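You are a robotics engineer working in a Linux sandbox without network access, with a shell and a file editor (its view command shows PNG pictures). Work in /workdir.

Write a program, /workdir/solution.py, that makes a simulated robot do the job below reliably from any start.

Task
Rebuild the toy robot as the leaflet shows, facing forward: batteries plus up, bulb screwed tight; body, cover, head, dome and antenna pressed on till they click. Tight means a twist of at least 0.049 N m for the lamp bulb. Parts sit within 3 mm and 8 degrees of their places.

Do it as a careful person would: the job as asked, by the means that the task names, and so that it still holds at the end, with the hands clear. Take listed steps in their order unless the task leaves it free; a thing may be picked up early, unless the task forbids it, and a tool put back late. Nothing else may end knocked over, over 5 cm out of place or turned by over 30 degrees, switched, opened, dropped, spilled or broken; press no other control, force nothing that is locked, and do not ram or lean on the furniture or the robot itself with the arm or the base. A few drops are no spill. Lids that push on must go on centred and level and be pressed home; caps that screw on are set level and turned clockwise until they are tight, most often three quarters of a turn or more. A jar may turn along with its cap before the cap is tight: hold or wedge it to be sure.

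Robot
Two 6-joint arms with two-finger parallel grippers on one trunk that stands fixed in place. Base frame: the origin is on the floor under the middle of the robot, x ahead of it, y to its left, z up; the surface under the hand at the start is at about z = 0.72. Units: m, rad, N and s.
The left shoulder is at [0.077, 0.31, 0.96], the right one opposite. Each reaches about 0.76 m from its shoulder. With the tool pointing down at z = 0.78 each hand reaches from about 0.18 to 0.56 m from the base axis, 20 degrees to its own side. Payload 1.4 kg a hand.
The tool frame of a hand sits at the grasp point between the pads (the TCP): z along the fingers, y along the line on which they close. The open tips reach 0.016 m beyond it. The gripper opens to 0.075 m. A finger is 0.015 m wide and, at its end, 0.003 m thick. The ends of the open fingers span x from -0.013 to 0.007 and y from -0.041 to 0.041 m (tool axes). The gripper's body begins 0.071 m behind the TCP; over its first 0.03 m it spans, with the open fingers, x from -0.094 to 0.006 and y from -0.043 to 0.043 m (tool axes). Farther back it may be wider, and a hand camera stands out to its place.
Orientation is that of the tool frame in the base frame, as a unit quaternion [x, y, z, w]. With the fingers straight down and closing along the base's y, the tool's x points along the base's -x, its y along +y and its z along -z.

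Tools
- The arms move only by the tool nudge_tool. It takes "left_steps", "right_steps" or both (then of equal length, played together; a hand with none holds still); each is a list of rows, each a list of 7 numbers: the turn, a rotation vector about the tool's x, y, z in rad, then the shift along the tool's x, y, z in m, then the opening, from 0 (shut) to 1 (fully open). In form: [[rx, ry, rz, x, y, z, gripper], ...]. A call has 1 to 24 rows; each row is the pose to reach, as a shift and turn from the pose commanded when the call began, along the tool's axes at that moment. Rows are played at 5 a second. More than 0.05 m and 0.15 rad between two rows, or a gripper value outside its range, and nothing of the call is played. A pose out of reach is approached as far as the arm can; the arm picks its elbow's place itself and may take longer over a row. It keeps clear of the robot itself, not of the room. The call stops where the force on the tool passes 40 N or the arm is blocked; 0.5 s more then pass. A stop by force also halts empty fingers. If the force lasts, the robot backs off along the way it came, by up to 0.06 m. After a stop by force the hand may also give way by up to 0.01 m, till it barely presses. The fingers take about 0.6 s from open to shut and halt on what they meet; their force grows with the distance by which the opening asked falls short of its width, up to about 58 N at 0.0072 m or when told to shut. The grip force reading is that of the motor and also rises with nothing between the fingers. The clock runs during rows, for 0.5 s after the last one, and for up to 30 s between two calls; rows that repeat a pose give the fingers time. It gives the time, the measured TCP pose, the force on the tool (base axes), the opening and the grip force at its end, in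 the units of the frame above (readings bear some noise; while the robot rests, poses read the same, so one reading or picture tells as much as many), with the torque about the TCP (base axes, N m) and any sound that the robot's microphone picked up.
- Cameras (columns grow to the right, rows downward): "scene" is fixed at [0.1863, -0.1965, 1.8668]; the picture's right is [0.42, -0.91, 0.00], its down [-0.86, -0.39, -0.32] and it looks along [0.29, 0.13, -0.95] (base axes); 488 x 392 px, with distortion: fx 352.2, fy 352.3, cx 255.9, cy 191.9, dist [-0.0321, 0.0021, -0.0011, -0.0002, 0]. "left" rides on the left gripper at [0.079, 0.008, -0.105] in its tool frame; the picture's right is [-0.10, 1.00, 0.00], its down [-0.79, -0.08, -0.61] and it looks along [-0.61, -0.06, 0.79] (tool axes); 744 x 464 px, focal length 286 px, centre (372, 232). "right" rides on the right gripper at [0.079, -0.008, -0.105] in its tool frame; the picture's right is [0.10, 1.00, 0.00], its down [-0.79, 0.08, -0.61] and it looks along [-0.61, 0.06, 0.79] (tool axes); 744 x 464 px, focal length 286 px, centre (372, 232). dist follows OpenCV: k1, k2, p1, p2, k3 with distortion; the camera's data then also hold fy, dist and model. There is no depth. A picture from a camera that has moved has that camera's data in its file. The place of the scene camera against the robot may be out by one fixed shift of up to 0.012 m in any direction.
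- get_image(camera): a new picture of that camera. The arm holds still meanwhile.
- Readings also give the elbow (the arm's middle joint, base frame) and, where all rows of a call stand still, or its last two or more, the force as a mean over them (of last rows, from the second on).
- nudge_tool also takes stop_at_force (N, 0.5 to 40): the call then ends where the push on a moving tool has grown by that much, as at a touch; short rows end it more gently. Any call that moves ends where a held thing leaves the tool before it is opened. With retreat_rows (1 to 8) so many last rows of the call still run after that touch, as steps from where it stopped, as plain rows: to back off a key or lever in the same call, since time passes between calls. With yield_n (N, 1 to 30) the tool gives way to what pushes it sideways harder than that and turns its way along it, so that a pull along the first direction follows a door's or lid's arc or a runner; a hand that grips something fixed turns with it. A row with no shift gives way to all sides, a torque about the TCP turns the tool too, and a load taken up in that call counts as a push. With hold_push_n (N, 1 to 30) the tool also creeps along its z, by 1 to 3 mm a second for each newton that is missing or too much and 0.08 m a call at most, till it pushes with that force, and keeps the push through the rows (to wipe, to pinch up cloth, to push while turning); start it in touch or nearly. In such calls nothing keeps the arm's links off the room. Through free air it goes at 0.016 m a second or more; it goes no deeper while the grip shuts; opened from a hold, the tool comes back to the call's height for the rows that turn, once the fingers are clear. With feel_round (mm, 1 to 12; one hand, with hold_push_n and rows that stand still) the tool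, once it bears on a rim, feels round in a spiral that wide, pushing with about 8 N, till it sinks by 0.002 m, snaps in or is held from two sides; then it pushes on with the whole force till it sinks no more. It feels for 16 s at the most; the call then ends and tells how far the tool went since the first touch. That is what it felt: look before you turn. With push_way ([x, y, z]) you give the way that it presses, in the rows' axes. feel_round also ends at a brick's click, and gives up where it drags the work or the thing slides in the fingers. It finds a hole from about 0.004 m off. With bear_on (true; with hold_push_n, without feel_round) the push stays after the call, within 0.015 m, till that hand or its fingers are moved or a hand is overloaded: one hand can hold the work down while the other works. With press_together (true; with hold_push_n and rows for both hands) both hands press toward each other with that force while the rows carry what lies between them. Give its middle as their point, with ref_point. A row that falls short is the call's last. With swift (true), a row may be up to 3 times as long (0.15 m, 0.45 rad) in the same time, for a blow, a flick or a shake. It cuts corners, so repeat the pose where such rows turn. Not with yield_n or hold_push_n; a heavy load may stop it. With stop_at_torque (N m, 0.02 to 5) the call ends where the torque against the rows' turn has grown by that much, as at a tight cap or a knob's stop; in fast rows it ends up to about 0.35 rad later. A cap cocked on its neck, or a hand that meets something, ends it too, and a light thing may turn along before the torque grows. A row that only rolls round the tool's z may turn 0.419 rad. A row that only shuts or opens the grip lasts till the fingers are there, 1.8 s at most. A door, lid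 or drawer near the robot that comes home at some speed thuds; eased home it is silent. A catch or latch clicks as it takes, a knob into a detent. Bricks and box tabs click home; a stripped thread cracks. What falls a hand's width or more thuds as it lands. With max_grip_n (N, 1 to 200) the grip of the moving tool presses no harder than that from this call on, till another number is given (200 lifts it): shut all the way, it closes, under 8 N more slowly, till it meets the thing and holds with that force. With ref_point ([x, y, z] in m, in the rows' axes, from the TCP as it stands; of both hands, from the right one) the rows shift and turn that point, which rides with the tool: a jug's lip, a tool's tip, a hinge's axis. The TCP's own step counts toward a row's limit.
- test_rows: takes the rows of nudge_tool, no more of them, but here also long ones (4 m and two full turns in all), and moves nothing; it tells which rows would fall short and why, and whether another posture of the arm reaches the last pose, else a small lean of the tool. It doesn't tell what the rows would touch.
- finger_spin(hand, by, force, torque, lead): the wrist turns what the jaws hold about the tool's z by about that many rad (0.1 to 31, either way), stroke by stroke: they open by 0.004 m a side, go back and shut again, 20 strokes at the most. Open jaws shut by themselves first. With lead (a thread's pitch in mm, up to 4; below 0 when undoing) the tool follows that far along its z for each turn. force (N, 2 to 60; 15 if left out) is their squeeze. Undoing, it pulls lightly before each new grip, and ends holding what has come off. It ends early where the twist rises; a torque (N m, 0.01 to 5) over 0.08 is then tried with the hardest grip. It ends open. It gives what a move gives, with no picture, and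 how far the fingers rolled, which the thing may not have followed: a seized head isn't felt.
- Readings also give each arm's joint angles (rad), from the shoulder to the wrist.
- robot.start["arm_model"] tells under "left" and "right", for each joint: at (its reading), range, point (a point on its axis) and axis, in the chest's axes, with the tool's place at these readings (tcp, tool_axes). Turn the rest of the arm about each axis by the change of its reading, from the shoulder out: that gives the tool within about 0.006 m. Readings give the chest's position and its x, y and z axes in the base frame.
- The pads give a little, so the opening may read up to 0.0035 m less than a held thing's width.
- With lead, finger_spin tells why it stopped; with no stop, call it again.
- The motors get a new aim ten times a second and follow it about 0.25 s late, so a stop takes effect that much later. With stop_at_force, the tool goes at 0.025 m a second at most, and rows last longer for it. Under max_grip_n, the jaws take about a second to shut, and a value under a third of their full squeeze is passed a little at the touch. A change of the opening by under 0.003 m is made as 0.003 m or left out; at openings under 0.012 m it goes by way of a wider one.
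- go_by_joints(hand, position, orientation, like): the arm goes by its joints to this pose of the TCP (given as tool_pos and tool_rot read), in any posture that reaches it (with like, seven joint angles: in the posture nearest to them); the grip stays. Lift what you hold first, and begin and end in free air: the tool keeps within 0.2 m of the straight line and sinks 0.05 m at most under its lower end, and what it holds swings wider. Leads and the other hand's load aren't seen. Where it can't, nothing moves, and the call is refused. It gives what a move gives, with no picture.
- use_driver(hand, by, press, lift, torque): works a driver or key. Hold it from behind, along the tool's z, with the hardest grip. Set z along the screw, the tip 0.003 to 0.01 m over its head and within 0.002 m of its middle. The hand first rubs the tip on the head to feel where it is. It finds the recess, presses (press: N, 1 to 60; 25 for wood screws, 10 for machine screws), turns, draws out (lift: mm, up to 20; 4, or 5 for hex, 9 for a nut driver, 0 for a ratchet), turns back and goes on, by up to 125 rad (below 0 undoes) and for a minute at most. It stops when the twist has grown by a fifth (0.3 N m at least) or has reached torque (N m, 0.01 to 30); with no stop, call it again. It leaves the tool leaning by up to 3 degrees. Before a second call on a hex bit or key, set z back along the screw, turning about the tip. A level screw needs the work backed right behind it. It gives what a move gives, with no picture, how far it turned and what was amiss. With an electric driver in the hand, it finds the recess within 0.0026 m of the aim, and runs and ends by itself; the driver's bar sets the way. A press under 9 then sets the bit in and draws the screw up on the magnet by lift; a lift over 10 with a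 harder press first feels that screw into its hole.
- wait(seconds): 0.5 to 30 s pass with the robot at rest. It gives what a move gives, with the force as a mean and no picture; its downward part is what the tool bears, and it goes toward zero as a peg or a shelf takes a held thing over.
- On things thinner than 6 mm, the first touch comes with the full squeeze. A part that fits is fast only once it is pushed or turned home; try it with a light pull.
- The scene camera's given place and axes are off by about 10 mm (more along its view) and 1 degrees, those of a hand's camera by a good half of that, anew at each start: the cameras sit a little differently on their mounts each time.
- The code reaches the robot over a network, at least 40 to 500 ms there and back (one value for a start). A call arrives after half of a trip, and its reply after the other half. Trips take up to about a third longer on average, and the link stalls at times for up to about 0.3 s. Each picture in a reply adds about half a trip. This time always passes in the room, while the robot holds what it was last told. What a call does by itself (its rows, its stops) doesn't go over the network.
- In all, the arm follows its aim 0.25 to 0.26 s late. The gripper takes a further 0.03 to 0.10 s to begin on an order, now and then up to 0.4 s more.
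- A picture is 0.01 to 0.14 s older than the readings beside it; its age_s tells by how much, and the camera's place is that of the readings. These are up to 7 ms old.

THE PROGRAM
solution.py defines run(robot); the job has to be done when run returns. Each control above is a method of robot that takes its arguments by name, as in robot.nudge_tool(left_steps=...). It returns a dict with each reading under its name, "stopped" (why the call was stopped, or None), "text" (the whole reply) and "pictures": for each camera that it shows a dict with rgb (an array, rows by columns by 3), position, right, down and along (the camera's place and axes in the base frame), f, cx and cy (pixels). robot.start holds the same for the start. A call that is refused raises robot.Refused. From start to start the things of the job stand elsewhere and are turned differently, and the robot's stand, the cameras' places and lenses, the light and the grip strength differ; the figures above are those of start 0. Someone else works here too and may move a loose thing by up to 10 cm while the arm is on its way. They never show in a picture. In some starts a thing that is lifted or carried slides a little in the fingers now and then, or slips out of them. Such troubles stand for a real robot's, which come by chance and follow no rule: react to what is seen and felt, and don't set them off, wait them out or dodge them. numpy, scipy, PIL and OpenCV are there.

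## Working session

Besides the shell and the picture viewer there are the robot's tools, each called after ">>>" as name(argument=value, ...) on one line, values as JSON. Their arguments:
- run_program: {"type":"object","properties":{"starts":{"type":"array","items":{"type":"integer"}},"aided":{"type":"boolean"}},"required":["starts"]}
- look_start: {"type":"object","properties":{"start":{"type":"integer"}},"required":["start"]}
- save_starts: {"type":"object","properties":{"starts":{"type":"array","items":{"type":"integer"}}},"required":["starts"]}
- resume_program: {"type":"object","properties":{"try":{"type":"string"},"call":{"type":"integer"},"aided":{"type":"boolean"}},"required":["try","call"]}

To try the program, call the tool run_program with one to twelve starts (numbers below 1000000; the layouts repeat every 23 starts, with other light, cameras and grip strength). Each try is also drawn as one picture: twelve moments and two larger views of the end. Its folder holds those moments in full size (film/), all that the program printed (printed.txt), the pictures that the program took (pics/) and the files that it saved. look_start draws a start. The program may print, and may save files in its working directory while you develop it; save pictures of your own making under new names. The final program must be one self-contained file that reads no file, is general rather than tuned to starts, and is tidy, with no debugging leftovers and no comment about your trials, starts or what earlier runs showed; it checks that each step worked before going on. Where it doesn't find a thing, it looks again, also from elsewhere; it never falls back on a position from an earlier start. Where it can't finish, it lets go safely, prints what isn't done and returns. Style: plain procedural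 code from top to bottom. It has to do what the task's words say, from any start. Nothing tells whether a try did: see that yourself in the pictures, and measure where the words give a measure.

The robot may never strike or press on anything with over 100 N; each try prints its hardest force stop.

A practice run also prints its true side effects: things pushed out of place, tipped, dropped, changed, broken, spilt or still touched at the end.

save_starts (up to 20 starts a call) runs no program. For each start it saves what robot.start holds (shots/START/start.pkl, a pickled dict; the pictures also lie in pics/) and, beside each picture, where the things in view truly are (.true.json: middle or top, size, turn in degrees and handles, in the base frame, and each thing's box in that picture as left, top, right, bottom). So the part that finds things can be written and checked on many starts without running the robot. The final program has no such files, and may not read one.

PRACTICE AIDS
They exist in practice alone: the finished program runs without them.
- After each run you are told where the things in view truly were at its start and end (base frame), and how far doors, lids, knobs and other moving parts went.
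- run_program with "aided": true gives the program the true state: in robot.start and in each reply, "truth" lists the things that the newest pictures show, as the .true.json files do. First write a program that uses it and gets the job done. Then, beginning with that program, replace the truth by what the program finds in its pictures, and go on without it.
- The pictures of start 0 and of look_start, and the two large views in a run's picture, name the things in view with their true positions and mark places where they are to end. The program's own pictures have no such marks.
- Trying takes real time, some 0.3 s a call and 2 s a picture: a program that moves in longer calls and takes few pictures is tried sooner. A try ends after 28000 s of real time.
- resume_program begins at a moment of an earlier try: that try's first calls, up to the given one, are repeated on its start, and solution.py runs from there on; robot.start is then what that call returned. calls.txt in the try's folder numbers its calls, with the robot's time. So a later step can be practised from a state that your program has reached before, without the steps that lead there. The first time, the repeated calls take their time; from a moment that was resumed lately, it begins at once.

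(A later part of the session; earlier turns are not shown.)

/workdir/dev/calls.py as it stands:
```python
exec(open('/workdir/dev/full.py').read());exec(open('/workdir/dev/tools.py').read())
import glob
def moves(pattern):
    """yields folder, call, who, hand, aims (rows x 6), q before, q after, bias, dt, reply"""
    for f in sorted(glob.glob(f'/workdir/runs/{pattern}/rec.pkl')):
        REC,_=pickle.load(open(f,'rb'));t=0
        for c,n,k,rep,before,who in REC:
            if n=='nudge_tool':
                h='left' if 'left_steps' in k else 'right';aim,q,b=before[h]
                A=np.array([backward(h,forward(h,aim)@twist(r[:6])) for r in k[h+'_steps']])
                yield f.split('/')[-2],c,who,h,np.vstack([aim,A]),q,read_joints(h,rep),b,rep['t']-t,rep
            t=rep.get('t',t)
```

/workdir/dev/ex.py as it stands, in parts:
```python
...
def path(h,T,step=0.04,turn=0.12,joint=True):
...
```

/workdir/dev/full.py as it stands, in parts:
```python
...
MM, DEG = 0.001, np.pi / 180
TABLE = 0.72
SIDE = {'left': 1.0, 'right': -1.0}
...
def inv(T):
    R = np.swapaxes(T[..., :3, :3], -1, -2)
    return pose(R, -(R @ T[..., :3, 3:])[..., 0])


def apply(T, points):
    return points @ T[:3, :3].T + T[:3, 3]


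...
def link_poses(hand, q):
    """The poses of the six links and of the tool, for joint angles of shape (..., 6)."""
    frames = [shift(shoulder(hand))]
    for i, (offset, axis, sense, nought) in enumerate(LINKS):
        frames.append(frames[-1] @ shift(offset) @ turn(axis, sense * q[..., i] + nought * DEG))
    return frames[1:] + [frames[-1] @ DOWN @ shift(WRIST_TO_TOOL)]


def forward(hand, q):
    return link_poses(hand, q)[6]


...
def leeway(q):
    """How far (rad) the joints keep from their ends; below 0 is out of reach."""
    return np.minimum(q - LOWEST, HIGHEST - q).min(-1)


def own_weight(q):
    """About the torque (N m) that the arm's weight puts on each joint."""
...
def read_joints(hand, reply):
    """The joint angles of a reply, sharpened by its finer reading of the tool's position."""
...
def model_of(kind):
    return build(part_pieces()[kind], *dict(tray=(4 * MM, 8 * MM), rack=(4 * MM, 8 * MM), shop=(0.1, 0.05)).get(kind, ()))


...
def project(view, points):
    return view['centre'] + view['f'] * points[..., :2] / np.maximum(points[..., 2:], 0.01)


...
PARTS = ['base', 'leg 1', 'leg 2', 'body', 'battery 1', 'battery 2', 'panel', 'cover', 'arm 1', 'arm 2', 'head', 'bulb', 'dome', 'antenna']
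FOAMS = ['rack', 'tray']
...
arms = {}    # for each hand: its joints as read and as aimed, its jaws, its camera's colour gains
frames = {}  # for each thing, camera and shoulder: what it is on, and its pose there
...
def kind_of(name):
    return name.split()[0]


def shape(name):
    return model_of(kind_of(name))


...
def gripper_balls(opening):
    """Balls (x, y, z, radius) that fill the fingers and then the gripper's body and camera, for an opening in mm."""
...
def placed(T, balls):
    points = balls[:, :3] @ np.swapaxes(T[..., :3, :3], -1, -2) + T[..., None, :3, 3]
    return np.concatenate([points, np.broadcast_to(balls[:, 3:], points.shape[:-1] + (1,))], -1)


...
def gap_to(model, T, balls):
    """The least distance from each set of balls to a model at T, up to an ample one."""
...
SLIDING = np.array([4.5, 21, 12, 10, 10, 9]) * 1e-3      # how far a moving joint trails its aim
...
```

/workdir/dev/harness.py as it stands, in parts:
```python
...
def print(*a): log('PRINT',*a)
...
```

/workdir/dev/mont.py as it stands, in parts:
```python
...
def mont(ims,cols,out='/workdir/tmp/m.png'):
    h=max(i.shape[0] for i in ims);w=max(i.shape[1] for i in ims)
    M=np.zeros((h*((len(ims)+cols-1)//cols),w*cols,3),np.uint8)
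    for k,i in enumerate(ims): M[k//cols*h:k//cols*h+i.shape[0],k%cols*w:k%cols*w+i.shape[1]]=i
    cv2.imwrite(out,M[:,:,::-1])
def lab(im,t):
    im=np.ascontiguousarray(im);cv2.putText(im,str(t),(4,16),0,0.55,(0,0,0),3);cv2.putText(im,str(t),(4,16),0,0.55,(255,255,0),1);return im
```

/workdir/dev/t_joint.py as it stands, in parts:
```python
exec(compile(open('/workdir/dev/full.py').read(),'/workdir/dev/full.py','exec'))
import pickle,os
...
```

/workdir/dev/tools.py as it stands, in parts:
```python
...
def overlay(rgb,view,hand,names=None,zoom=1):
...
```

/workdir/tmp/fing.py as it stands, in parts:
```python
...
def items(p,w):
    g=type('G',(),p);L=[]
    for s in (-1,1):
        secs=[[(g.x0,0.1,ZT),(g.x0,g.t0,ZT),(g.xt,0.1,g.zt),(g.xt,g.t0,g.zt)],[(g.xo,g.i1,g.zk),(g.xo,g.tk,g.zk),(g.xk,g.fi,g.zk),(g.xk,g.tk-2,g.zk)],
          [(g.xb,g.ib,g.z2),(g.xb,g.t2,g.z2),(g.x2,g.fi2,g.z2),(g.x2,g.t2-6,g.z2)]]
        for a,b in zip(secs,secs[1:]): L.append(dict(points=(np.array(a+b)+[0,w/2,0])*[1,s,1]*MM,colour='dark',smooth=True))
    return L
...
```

```bash
cd /workdir; grep -v ' look:' runs/011_start9/log.txt | cut -c1-260 | sed -n '28,110p'
```

```text
[45 81s] take_hold: width 47.8/48.0 force 44.7 off [0.0 0.3 -0.1 1.9 -0.0 1.2]
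[46 84s] glide: [0.8 -2.0 -0.0 6.9 2.7 19.1] F[-3.0, -0.3, -5.8]
[47 84s] check_hold base 0.82 moved [0.1 0.0 -0.5 -0.2 -0.0 -0.0] w47.8 est [484, -126, 778] y-59 t2 true [482, -124, 777] y-60 t2
[47 84s] plan: base cost 0.0 right w48 lean 6>8 last True to [ 0.32 -0.04  0.72] pad [-0.  0. 79.]
[47 84s] put_down base
[49 90s]  check_hold base 0.80 moved [0.1 -0.7 0.0 -0.0 0.0 -0.1] w47.8 est [317, -47, 776] y-135 t3 true [317, -44, 776] y-135 t3
[50 93s]  glide: [1.6 -1.4 0.3 3.2 7.3 -3.5] F[1.7, 0.0, 3.6]
[50 93s]  let_go base
[53 97s]   glide: [0.1 -0.1 0.2 -1.1 0.9 2.4] F[-0.3, -1.2, -1.4]
[53 97s]  let_go: est [317, -49, 769] y-135 t2 true [317, -44, 776] y-135 t3
[54 97s] put_down: est [316, -49, 767] y-136 t0 true [315, -46, 767] y-136 t0
[54 97s] ======== STEP 1 ('leg', 'base', (20, 0, 30), 0)
[54 97s] inspect leg 1
[55 102s]  aim_camera: left dist 0.161 tilt 40
[56 102s] inspect: leg 1 True doubt 2.9 rivals 0 est [508, 228, 735] y7 t90 true [506, 233, 735] y-173 t90
[56 102s] plan: leg 1 cost 2.2 left w26 lean 45>45 last True to [ 0.3  -0.06  0.8 ] pad [ 0. -9. 30.]
[56 102s] take_hold leg 1
[61 121s]  creep 1 [-0.5 0.4 0.7 -1.8 2.2 2.7] > [-0.4 0.1 0.6 -0.6 1.5 2.6]
[62 124s]  glide: [-0.4 -0.1 -0.6 -2.0 -6.1 -3.6] F[-0.2, 2.1, 3.0]
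[62 124s] PRINT Trying again: the fingers did not get round the leg.
[62 124s] recover 
[63 126s]  glide: [0.3 -0.3 0.1 2.1 1.7 4.7] F[2.0, -0.3, -2.0]
[64 129s]  glide: [0.1 -0.0 0.1 -0.5 0.7 1.3] F[1.2, -0.7, -0.5]
[64 129s] inspect leg 1
[65 134s]  aim_camera: left dist 0.160 tilt 40
[66 134s] inspect: leg 1 True doubt 2.7 rivals 0 est [508, 229, 735] y-173 t90 true [506, 233, 735] y-173 t90
[66 134s] plan: leg 1 cost 2.2 left w26 lean 45>45 last True to [ 0.3  -0.06  0.8 ] pad [ 0. -9. 30.]
[66 134s] take_hold leg 1
[69 148s]  creep 1 [-1.1 -0.3 0.2 2.2 1.5 2.8] > [-1.3 0.2 -0.2 -1.5 0.6 1.9]
[70 152s]  glide: [-0.8 -0.2 -0.4 -0.3 -5.4 -3.1] F[-2.9, 0.8, 2.9]
[77 190s]  creep 7 [-0.8 -0.2 -0.4 -0.3 -5.4 -3.1] > [-1.1 -0.1 -0.2 -0.5 -3.7 -2.5]
[78 191s] take_hold: width 25.5/26.0 force 20.4 off [0.0 1.1 -0.1 0.6 0.1 4.2]
[79 194s] glide: [0.1 -0.8 -0.0 2.1 0.3 7.7] F[0.0, 0.3, -2.3]
[80 194s] check_hold leg 1 0.77 moved [-0.0 -0.6 0.6 0.9 0.0 1.8] w25.5 est [507, 227, 756] y-173 t91 true [505, 233, 757] y-173 t90
[80 194s] plan: leg 1 cost 3.1 left w26 lean 44>46 last False to [0.33 0.13 0.77] pad [ -0. -12.  24.]
[80 194s] put_down leg 1
[83 223s]  check_hold leg 1 0.49 moved [0.0 -0.3 -0.1 2.0 -0.0 1.6] w25.4 est [329, 131, 762] y0 t179 true [326, 136, 761] y1 t5
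[84 226s]  glide: [1.1 -0.2 0.1 0.8 2.8 -4.2] F[-2.1, 1.3, 3.3]
[84 226s]  let_go leg 1
[87 231s]   glide: [-0.2 0.4 0.3 -1.8 1.5 0.3] F[0.1, -1.2, 0.2]
[87 231s]  let_go: est [329, 127, 747] y-0 t179 true [326, 136, 761] y1 t5
[88 231s] put_down: est [328, 128, 744] y-1 t179 true [327, 134, 745] y0 t0
[88 231s] inspect leg 1
[89 235s]  aim_camera: left dist 0.157 tilt 51
[90 235s] inspect: leg 1 True doubt 2.5 rivals 0 est [328, 130, 744] y0 t179 true [327, 134, 745] y0 t0
[90 235s] plan: leg 1 cost 0.0 left w30 lean 1>0 last True to [ 0.3  -0.06  0.8 ] pad [ 1.  0. 23.]
[90 235s] take_hold leg 1
[94 248s]  glide: [0.0 0.0 0.1 -1.6 -0.5 -0.5] F[1.3, -0.3, -0.3]
[95 250s] take_hold: width 29.6/30.0 force 22.0 off [-0.0 0.0 -0.0 1.8 -0.0 0.5]
[96 253s] glide: [0.2 0.3 0.0 -1.9 1.4 1.8] F[2.4, -1.7, -0.8]
[97 253s] check_hold leg 1 0.92 moved [-0.4 -0.4 -0.1 -0.0 -0.0 -0.8] w29.6 est [330, 129, 773] y180 t179 true [329, 133, 773] y0 t0
[97 253s] plan: leg 1 cost 0.0 left w30 lean 1>0 last True to [ 0.3  -0.06  0.8 ] pad [-1.  0. 23.]
[97 253s] put_in leg 1
[100 264s]  check_hold leg 1 0.92 moved [-0.1 0.2 -0.1 0.1 0.1 0.1] w29.6 est [303, -64, 851] y-136 t0 true [302, -60, 850] y45 t1
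[101 264s]  TEXT nudge_tool right hand out of reach, approached as far as the arm can: row 19 (row 19: the arm would meet the other arm; short by 0.003 m and 0.017 rad)
[101 270s]  aim_camera: right dist 0.229 tilt 70
[103 270s]  look_at_toy: off [-0.1 -0.1 0.3 -0.1 0.4 74.8] doubt 0.53
[103 270s]  lead_in 
[104 270s]   TEXT nudge_tool left hand out of reach, approached as far as the arm can: row 1 (row 1: the arm would meet the other arm; short by 0.015 m and 0.017 rad)
[104 271s]   glide: [0.0 -0.2 -0.3 0.7 -1.3 -4.8] F[0.2, 0.3, 0.3]
[105 271s]   TEXT nudge_tool left hand out of reach, approached as far as the arm can: row 1 (row 1: the arm would meet the other arm; short by 0.009 m and 0.017 rad)
[105 272s]   glide: [0.0 -0.2 -0.3 0.7 -1.3 -4.8] F[0.1, -0.7, 0.0]
[106 272s]   TEXT nudge_tool left hand out of reach, approached as far as the arm can: row 2 (row 2: the arm would meet the other arm; short by 0.003 m and 0.017 rad)
[107 273s]   TEXT nudge_tool left hand out of reach, approached as far as the arm can: row 1 (row 1: the arm would meet the other arm; short by 0.008 m and 0.017 rad)
[108 274s]   TEXT nudge_tool left hand out of reach, approached as far as the arm can: row 1 (row 1: the arm would meet the other arm; short by 0.009 m and 0.017 rad)
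[109 275s]   TEXT nudge_tool left hand out of reach, approached as far as the arm can: row 1 (row 1: the arm would meet the other arm; short by 0.008 m and 0.017 rad)
[110 276s]   TEXT nudge_tool left hand out of reach, approached as far as the arm can: row 1 (row 1: the arm would meet the other arm; short by 0.007 m and 0.017 rad)
[111 276s]   TEXT nudge_tool left hand out of reach, approached as far as the arm can: row 1 (row 1: the arm would meet the other arm; short by 0.006 m and 0.017 rad)
[112 277s]   TEXT nudge_tool left hand out of reach, approached as far as the arm can: row 1 (row 1: the arm would meet the other arm; short by 0.008 m and 0.017 rad)
[112 278s]   creep 7 [0.0 -0.2 -0.3 0.7 -1.3 -4.8] > [0.0 -0.2 -0.3 0.8 -1.1 -4.8]
[114 278s]   look_at_toy: off [-0.2 -0.1 0.4 0.2 0.4 74.7] doubt 0.42
[115 278s]   TEXT nudge_tool left hand out of reach, approached as far as the arm can: row 1 (row 1: the arm would meet the other arm; short by 0.015 m and 0.035 rad)
[115 280s]   glide: [-0.1 -0.2 -0.4 1.0 -1.1 -4.6] F[0.7, 0.5, 0.7]
[116 280s]   TEXT nudge_tool left hand out of reach, approached as far as the arm can: row 1 (row 1: the arm would meet the other arm; short by 0.011 m and 0.017 rad)
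[116 280s]   glide: [-0.1 -0.2 -0.4 1.0 -1.1 -4.6] F[0.3, 0.9, -0.3]
[117 280s]   TEXT nudge_tool left hand out of reach, approached as far as the arm can: row 1 (row 1: the arm would meet the other arm; short by 0.003 m and 0.017 rad)
[118 281s]   TEXT nudge_tool left hand out of reach, approached as far as the arm can: row 1 (row 1: the arm would meet the other arm; short by 0.006 m and 0.017 rad)
[119 282s]   TEXT nudge_tool left hand out of reach, approached as far as the arm can: row 1 (row 1: the arm would meet the other arm; short by 0.008 m and 0.017 rad)
[120 283s]   TEXT nudge_tool left hand out of reach, approached as far as the arm can: row 1 (row 1: the arm would meet the other arm; short by 0.006 m and 0.017 rad)
[121 284s]   TEXT nudge_tool left hand out of reach, approached as far as the arm can: row 1 (row 1: the arm would meet the other arm; short by 0.008 m and 0.017 rad)
[122 284s]   TEXT nudge_tool left hand out of reach, approached as far as the arm can: row 1 (row 1: the arm would meet the other arm; short by 0.008 m and 0.017 rad)
[123 285s]   TEXT nudge_tool left hand out of reach, approached as far as the arm can: row 1 (row 1: the arm would meet the other arm; short by 0.008 m and 0.017 rad)
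[123 286s]   creep 7 [-0.1 -0.2 -0.4 1.0 -1.1 -4.7] > [-0.1 -0.1 -0.3 1.1 -1.0 -4.7]
```

```bash
cd /workdir; export OMP_NUM_THREADS=1 OPENBLAS_NUM_THREADS=1; grep -c "out of reach" runs/011_start*/log.txt; grep -h TEXT runs/011_start*/log.txt | grep -v "out of reach" | cut -c1-250 | head; cat > tmp/an3.py <<'E'
exec(open('/workdir/dev/calls.py').read())
np.set_printoptions(precision=0,suppress=True,linewidth=190,formatter={'float':lambda x:'%4.0f'%x})
REC,_=pickle.load(open('runs/011_start9/rec.pkl','rb'))
def balls(h,q,w):
    L=link_poses(h,q);e,wr,l=(L[i][:3,3] for i in (2,3,4))
    return np.vstack([placed(L[6],gripper_balls(w)),np.c_[[e+(wr-e)*k/4 for k in range(5)]+[l],[0.045]*6]])
for c,n,k,rep,before,who in REC:
    if c in (101,104,115,138,166,215,269,272):
        B=[balls(h,read_joints(h,rep),round(rep[h+'_gripper_width']*1e3)) for h in SIDE]
        d=cdist(B[0][:,:3],B[1][:,:3])-B[0][:,3:]-B[1][:,3]
        i,j=np.unravel_index(d.argmin(),d.shape);print(c,d.min()*1e3,apply(inv(forward('left',read_joints('left',rep))),B[0][i,:3])*1e3,apply(inv(forward('right',read_joints('right',rep))),B[1][j,:3])*1e3)
for f,c,who,h,A,q0,q1,b,dt,rep in moves('011_start10'):
    if who in('go','glide') and len(A)>=5 and np.allclose(A[-2],A[-3],atol=1e-5) and c>38:
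        lead=A[-2]-A[-1];sense=lead/SLIDING
        trail=A[-2]-q1
        load=rep[h+'_gripper_width']<0.06 and rep[h+'_finger_force']>8
        tot=A[-1]-A[max(-7,-len(A))]+lead
        print(c,who[:2],h[0],'L' if load else ' ','n%2d dt%4.1f'%(len(A)-1,dt),'trail',trail*1e3,'sense',sense*10,'last',tot*1e3,'w',own_weight(q1)[1:5]*10)
E
python tmp/an3.py
```

```text
runs/011_start10/log.txt:0
runs/011_start7/log.txt:0
runs/011_start9/log.txt:45
101 30.30689318399062 [  -8  -34  -77] [ -19   33   -0]
104 29.449053712134816 [  -8  -34  -77] [ -19   33   -0]
115 28.64296277113615 [  -8  -34  -77] [ -19   33    0]
138 26.925324491959454 [  -8  -34  -77] [ -14   33    5]
166 28.842280407690605 [  -8  -34  -77] [  -7   32   14]
215 25.275059617314035 [  -8  -34  -77] [ -10   32   10]
269 42.73679703565217 [ -80   34  -77] [ -29   34  -13]
272 39.557656547675705 [ -80   34  -77] [ -29   34  -13]
39 go r   n16 dt 4.0 trail [   8   21   -1  -21   12    8] sense [  10   10   -7  -10    8   10] last [  73   44   -1  -90    2  119] w [  91   50    6   -0]
42 go r   n17 dt 4.2 trail [   4   17    4   -6    5   -8] sense [   2   10  -10    2    0    2] last [  -2   65  -66   -5   -1   -4] w [ 123   50    2   -0]
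44 gl r   n14 dt 4.0 trail [  -0   27   12  -11    5   -8] sense [  -2   10   10  -10    3  -10] last [  -0   15   11  -25    1   -4] w [ 124   50    2   -0]
48 gl r L n11 dt 3.1 trail [  -0  -37  -18   10   -0   -1] sense [  -1  -10  -10   10   -0   -1] last [  -0   -6  -32   39   -0   -0] w [ 124   49    2   -0]
50 go r L n19 dt 5.3 trail [   5  -57    0   -4   -0    8] sense [  10  -10   10  -10    8   10] last [  29  -50   88  -31    3   86] w [  87   42    0   -1]
52 gl r L n 7 dt 2.5 trail [   4   29   12  -48  -16   -2] sense [ -10   10   10  -10  -10  -10] last [ -16   13   15  -56  -40  -14] w [  87   41    0   -0]
55 gl r   n10 dt 2.9 trail [   8  -26  -17    9   -1   11] sense [   9  -10  -10   10   -1    9] last [   3  -25  -27   53   -0    3] w [  85   44    0   -0]
57 go l   n17 dt 5.0 trail [  -3   26  -12  -20   18   -8] sense [ -10   10  -10  -10   10  -10] last [ -49   65  -36  -73   11  -70] w [ 111   51    6   -0]
63 gl l   n14 dt 4.1 trail [  -5   30    8  -13  -16    9] sense [  -4   10   10  -10   -9    6] last [  -1   16   11  -26   -3    2] w [ 124   47    1    0]
68 gl l L n11 dt 2.9 trail [   0  -41  -13   15    2    2] sense [   1  -10  -10   10   -0    1] last [   0  -13  -19   33   -0    0] w [ 124   48    1   -0]
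70 go r   n21 dt 8.0 trail [  -3  -17    8    7   -8   -5] sense [ -10  -10    6   10   -8  -10] last [ -82  -34   -3   32   -4 -143] w [  54   48    0    0]
71 go l L n18 dt 4.5 trail [  -6   23    7  -16   12   -9] sense [ -10   10   10  -10   10   -5] last [ -62    9   67  -70   64    2] w [ 105   48    1    0]
73 go r   n18 dt 6.4 trail [   6   21  -14    9  -18   -2] sense [  10   10  -10    6  -10  -10] last [  32   77  -23   -1 -105  -13] w [ 100   33   -6    4]
76 gl l L n 6 dt 3.0 trail [  -5   26  -20   -6   13  -12] sense [  -7   10  -10   -5   10  -10] last [  -4   51  -41   -4   17  -13] w [ 107   48    1   -0]
103 gl l L n 5 dt 2.7 trail [   5  -34   11  -14   -9   13] sense [  10  -10   10  -10   -9   10] last [   9  -42   51  -38   -8   19] w [ 107   47    1   -0]
104 gl l L n 6 dt 1.9 trail [   4  -36    8  -12   -5   12] sense [   6  -10    7   -8   -5    9] last [   3  -23    8   -8   -5    8] w [ 107   47    1   -0]
123 gl l L n 5 dt 2.7 trail [   2  -30    8  -10   -7   13] sense [   1  -10   10  -10   -9   10] last [   1  -33   49  -41   -8   12] w [ 106   47    1   -0]
124 gl l L n 5 dt 1.8 trail [   5  -30  -14   10    0   12] sense [  10  -10   -8    9    0   10] last [   4  -21  -10   10    1    9] w [ 106   47    1   -0]
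152 gl l L n 5 dt 2.7 trail [   5  -29   14  -17  -11    5] sense [  10  -10   10  -10  -10    4] last [   8  -28   29  -17  -10    7] w [ 107   47    1   -0]
174 gl l L n24 dt 6.5 trail [  -4   34   16  -43    4    9] sense [   0    0    0    0    0    0] last [  -1   21    9  -30   -0    1] w [ 109   45    1   -0]
180 gl l   n10 dt 2.7 trail [   1  -31  -17   12    1    5] sense [   4  -10  -10   10   -0    4] last [   1  -20  -27   47   -0    1] w [ 108   46    0   -0]
184 go l   n11 dt 2.9 trail [   4   24   -7   -7  -16  -18] sense [  10   10  -10  -10  -10  -10] last [  56   13  -10  -25  -17 -149] w [ 123   53    5    1]
187 go l   n15 dt 3.7 trail [  -4   24   24  -26    6   12] sense [  -1   10   10  -10   -0   -1] last [  -0   67   37  -72   -3   68] w [ 123   53    7    1]
189 gl l   n 6 dt 2.6 trail [  -7   19    6   -8   12   12] sense [ -10    8   10  -10   10   10] last [  -6   16   13  -11   16    8] w [ 123   52    7    1]
190 gl l   n13 dt 3.3 trail [   6   29  -20   12    9   13] sense [   9   10  -10    9    7    9] last [   3   42  -44    8    2    3] w [ 128   53    7    1]
194 gl l L n11 dt 3.0 trail [   1  -39  -23   18    2    2] sense [   0  -10  -10   10    0    0] last [   0  -17  -14   31    0    0] w [ 127   53    7    1]
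197 go l L n 5 dt 1.7 trail [  -2   23    6  -13   14   11] sense [  -2   10   10  -10    0   -2] last [   1   13   44  -57   -0    4] w [ 101   47    0   -2]
199 go r   n 7 dt 3.7 trail [   7   27  -19   -1  -17    5] sense [  10   10  -10  -10  -10   10] last [  33   30  -77  -15  -19   76] w [ 106   37   -5    4]
202 gl l L n 6 dt 2.9 trail [   3   22  -19   -9   20   13] sense [   7   10  -10  -10   10   10] last [   5   37  -14  -24   18   12] w [ 102   47    0   -2]
209 gl l L n 5 dt 2.7 trail [   3   19   10  -11   18    8] sense [   9    8   10  -10   10    5] last [   8   19   26  -23   16    8] w [ 102   47    0   -2]
219 gl l L n 5 dt 2.6 trail [   5  -23   18  -14    7  -11] sense [   9  -10   10  -10    3  -10] last [   5  -24   19  -17    4  -13] w [ 102   47    0   -2]
250 gl l L n24 dt 6.4 trail [  -2   22   17  -20   -0   -7] sense [  -2   10   10  -10   -3   -6] last [  -0   14   12  -29   -1   -2] w [ 105   43    0   -3]
255 gl l   n10 dt 2.7 trail [   8  -35  -13   12   -2   11] sense [  10  -10  -10   10   -4   10] last [  18  -17  -26   53   -2   21] w [ 104   44   -0   -3]
```

```bash
cd /workdir; ls runs/011_start9 runs/011_start9/film; ls runs/011_start9/pics | sed -n '20,40p' | tr '\n' ' '; sed -n '56,82p' runs/011_start9/calls.txt | cut -c1-150; cat dev/tools.py dev/mont.py
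```

```text
runs/011_start9:
calls.txt
film
film.png
log.txt
pics
printed.txt
rec.pkl
solution.py
state_0.pkl
state_1.pkl
state_2.pkl
state_3.pkl

runs/011_start9/film:
00_0s.png
01_26s.png
02_71s.png
03_97s.png
04_134s.png
05_173s.png
06_264s.png
07_328s.png
08_419s.png
09_525s.png
10_736s.png
11_831s.png
022_left.png 024_left.json 024_left.png 027_left.json 027_left.png 029_left.json 029_left.png 033_right.json 033_right.png 036_right.json 036_right.png 038_right.json 038_right.png 041_right.json 041_right.png 043_right.json 043_right.png 046_right.json 046_right.png 050_right.json 050_right.png 56 102.0 s get_image
57 106.7 s nudge_tool
58 112.2 s nudge_tool
59 114.8 s nudge_tool
60 115.0 s get_image
61 120.6 s nudge_tool
62 123.8 s nudge_tool
63 126.5 s nudge_tool
64 129.1 s nudge_tool
65 134.5 s nudge_tool
66 134.6 s get_image
67 142.6 s nudge_tool
68 142.7 s get_image
69 148.4 s nudge_tool
70 151.6 s nudge_tool
71 157.0 s nudge_tool
72 162.4 s nudge_tool
73 167.9 s nudge_tool
74 173.3 s nudge_tool
75 178.7 s nudge_tool
76 184.2 s nudge_tool
77 189.6 s nudge_tool
78 191.4 s nudge_tool
79 194.2 s nudge_tool
80 194.3 s get_image
81 220.0 s nudge_tool
82 223.3 s nudge_tool
"""dev helpers; exec'd after full.py"""
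import pickle,time,sys,os
sys.path.insert(0,'/workdir/dev')
from mont import mont,lab
np.set_printoptions(precision=2,suppress=True,linewidth=190)
TN={'track base':'base','robot leg':'leg','robot body':'body','robot head':'head','battery':'battery','lamp bulb':'bulb','lamp dome':'dome','antenna':'antenna','dial panel':'panel','shoulder cover':'cover','robot arm':'arm'}
def truth_list(truth):
    out=[]
    for t in truth or []:
        k=TN.get(t['name']) or (('rack' if t['centre'][2]>0.745 else 'tray') if t['name']=='foam block' else None)
        if k: out.append((k,np.array(t['centre']),t['yaw'],t.get('tilt',0)))
    return out
def yaw_tilt(T): return np.degrees(np.arctan2(T[1,0],T[0,0])),np.degrees(np.arccos(np.clip(T[2,2],-1,1)))
def overlay(rgb,view,hand,names=None,zoom=1):
    im=cv2.resize(rgb,None,fx=zoom,fy=zoom,interpolation=cv2.INTER_CUBIC); eye=where(hand+' camera')
    for n in names or known():
        if n not in frames: continue
        T=inv(eye)@where(n); m=shape(n)
        if apply(T,m['middle'])[2]<0.03: continue
        for p in project(view,apply(T,outline(view,m,T,screens_for(eye,n,middle_of(n),m['radius']))[0])):
            cv2.circle(im,tuple(np.round(((p+.5)*zoom-.5)*8).astype(int).tolist()),4,(255,0,255) if frames[n]['misses'] else (0,255,255),-1,cv2.LINE_AA,3)
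    return np.ascontiguousarray(im[::-1,::-1])
def compare(truth):
    pairs=[];bad=[]
    for n in FOAMS+PARTS:
        c=[t for t in truth if t[0]==kind_of(n)]
        if n not in frames: bad.append(n+':MISSING'); continue
        if c: pairs.append((n,min(c,key=lambda t:np.linalg.norm(t[1]-middle_of(n)))))
    if not pairs: return bad,0
    d=np.array([middle_of(n)-t[1] for n,t in pairs]); P=np.array([t[1] for n,t in pairs])
    good=np.linalg.norm(d-np.median(d,0),axis=1)<0.012
    A=np.zeros((len(d),2,3));A[:,0,0]=A[:,1,1]=1;A[:,0,2]=-P[:,1];A[:,1,2]=P[:,0]-0.5
    x=np.linalg.lstsq(A[good].reshape(-1,3),d[good,:2].ravel(),rcond=None)[0]; d[:,:2]-=A@x
    for (n,t),e in zip(pairs,d):
        y,tl=yaw_tilt(where(n));k=kind_of(n)
        dy=(y-t[2]+180)%360-180
        if k=='leg': dy=(dy+90)%180-90
        if k in ROUND or t[3]>45: dy=0
        dt=tl-t[3]
        if k=='leg' and tl>135: dt-=180
        if np.linalg.norm(e)>0.003 or abs(dy)>4 or abs(dt)>5 or frames[n]['misses']: bad.append(f"{n}:{np.round(e*1e3).astype(int).tolist()} y{dy:.0f} t{dt:.0f} m{frames[n]['misses']}")
    return bad,np.median(np.linalg.norm(d,axis=1))*1e3
import sys,pickle,cv2,numpy as np
def mont(ims,cols,out='/workdir/tmp/m.png'):
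    h=max(i.shape[0] for i in ims);w=max(i.shape[1] for i in ims)
    M=np.zeros((h*((len(ims)+cols-1)//cols),w*cols,3),np.uint8)
    for k,i in enumerate(ims): M[k//cols*h:k//cols*h+i.shape[0],k%cols*w:k%cols*w+i.shape[1]]=i
    cv2.imwrite(out,M[:,:,::-1])
def lab(im,t):
    im=np.ascontiguousarray(im);cv2.putText(im,str(t),(4,16),0,0.55,(0,0,0),3);cv2.putText(im,str(t),(4,16),0,0.55,(255,255,0),1);return im
```

```bash
cd /workdir; export OMP_NUM_THREADS=1 OPENBLAS_NUM_THREADS=1; cat > dev/see.py <<'E'
"""usage: see.py RUN call[:name[:half]] ...   pictures with the model drawn in (env RAW=1: none; COLS)"""
exec(open('/workdir/dev/full.py').read());exec(open('/workdir/dev/tools.py').read())
import glob
d=glob.glob(f'/workdir/runs/*{sys.argv[1]}')[-1];REC,SNAP=pickle.load(open(d+'/rec.pkl','rb'))
calls=[r[0] for r in REC if r[1]=='get_image'];files=sorted(glob.glob(d+'/pics/*.png'),key=lambda f:int(os.path.basename(f).split('_')[0]))[-len(calls):]
ims=[]
for a in sys.argv[2:]:
    a=a.split(':');c=int(a[0]);c=max(k for k in SNAP if k<=c);rgb=cv2.imread(files[calls.index(c)])[:,:,::-1]
    h,view,W,widths,r=SNAP[c];frames.clear()
    for n,T in W.items():
        if n not in SIDE: frames[n]=dict(on='room',pose=T,misses=0,trust=1)
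    for x in SIDE: arms[x]=dict(width=widths[x])
    where=lambda n:W[n]
    half=int(a[2]) if len(a)>2 else 70;zoom=1 if len(a)<2 else 240/half
    im=np.ascontiguousarray(cv2.resize(rgb,None,fx=zoom,fy=zoom,interpolation=cv2.INTER_CUBIC)[::-1,::-1]) if os.environ.get('RAW') else overlay(rgb,view,h,None,zoom)
    if len(a)>1:
        n,*z=a[1].replace('_',' ').split('@');p=apply(W[n],np.array([0,0,float(z[0])*MM]) if z else shape(n)['middle'])
        u=(view['size']-1-project(view,apply(inv(W[h+' camera']),p)[None])[0])*zoom
        im=cv2.warpAffine(im,np.array([[1,0,240-u[0]],[0,1,240-u[1]]]),(480,480))
    ims.append(lab(im,f'{c} {h}'))
mont(ims,int(os.environ.get('COLS',2 if ims[0].shape[1]>500 else 3)))
E
python dev/see.py 011_start9 60:leg_1:120 68:leg_1:120 80:leg_1:120
```

```text
(no output)
```

View /workdir/tmp/m.png

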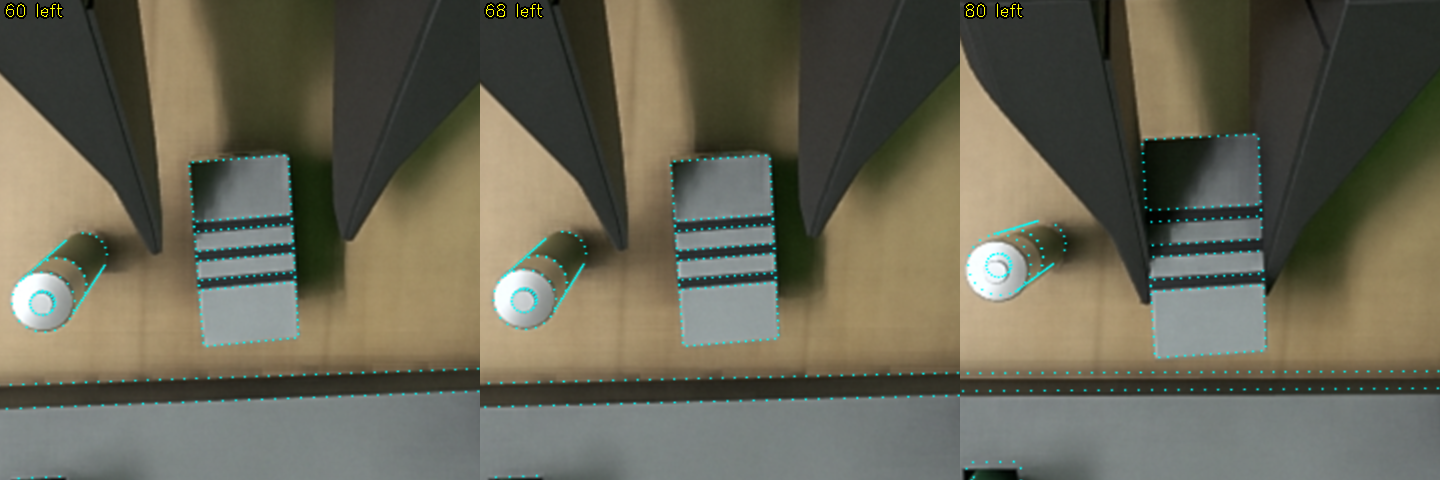

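```bash
cd /workdir; export OMP_NUM_THREADS=1 OPENBLAS_NUM_THREADS=1; cat > tmp/an4.py <<'E'
exec(open('/workdir/dev/calls.py').read())
REC,SNAP=pickle.load(open('runs/011_start9/rec.pkl','rb'))
h,view,W,widths,r=SNAP[68]
R={r[0]:r for r in REC}
q68=read_joints('left',R[67][3])
for c in (70,77):
    q=read_joints('left',R[c][3]);T=W['left']@inv(forward('left',q68))@forward('left',q)
    B=placed(T,gripper_balls(44))
    print(c,q,'leeway',leeway(q),'tool',T[:3,3],'table',(B[:,2]-B[:,3]).min()-TABLE)
    for n in W:
        if n in FOAMS+PARTS:
            g=np.array([gap_to(model_of(kind_of(n)),W[n],b[None]) for b in B])
            if g.min()<0.025: print('  ',n,g.min()*1e3,gripper_balls(44)[g.argmin()]*1e3, W[n][:3,3])
    print(link_poses('left',q)[2][:3,3],link_poses('left',q)[3][:3,3],link_poses('left',q)[4][:3,3])
E
python tmp/an4.py; python - <<'E'
import cv2,sys
sys.path.insert(0,'/workdir/dev')
from mont import *
mont([cv2.imread('/workdir/runs/011_start9/film/'+f)[:,:,::-1] for f in ('05_173s.png',)],1)
E
```

```text
70 [ 0.19  1.09  1.48  0.62  0.76 -1.5 ] leeway 0.5580184772901093 tool [0.51 0.23 0.75] table 0.009992484058673035
   leg 1 8.330252521981357 [-6.94 23.65 13.5   1.5 ] [0.51 0.25 0.73]
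   battery 2 13.919010483728773 [  1.56  27.43 -13.     3.46] [0.46 0.22 0.72]
[0.31 0.35 1.08] [0.49 0.38 0.91] [0.49 0.38 0.84]
77 [ 0.18  1.09  1.48  0.62  0.76 -1.5 ] leeway 0.5559188485590958 tool [0.51 0.23 0.75] table 0.009717326363596124
   leg 1 8.355024574570352 [-6.94 23.65 13.5   1.5 ] [0.51 0.25 0.73]
   battery 2 13.188036122415895 [  1.56  27.43 -13.     3.46] [0.46 0.22 0.72]
[0.31 0.35 1.08] [0.49 0.38 0.91] [0.49 0.38 0.84]
```

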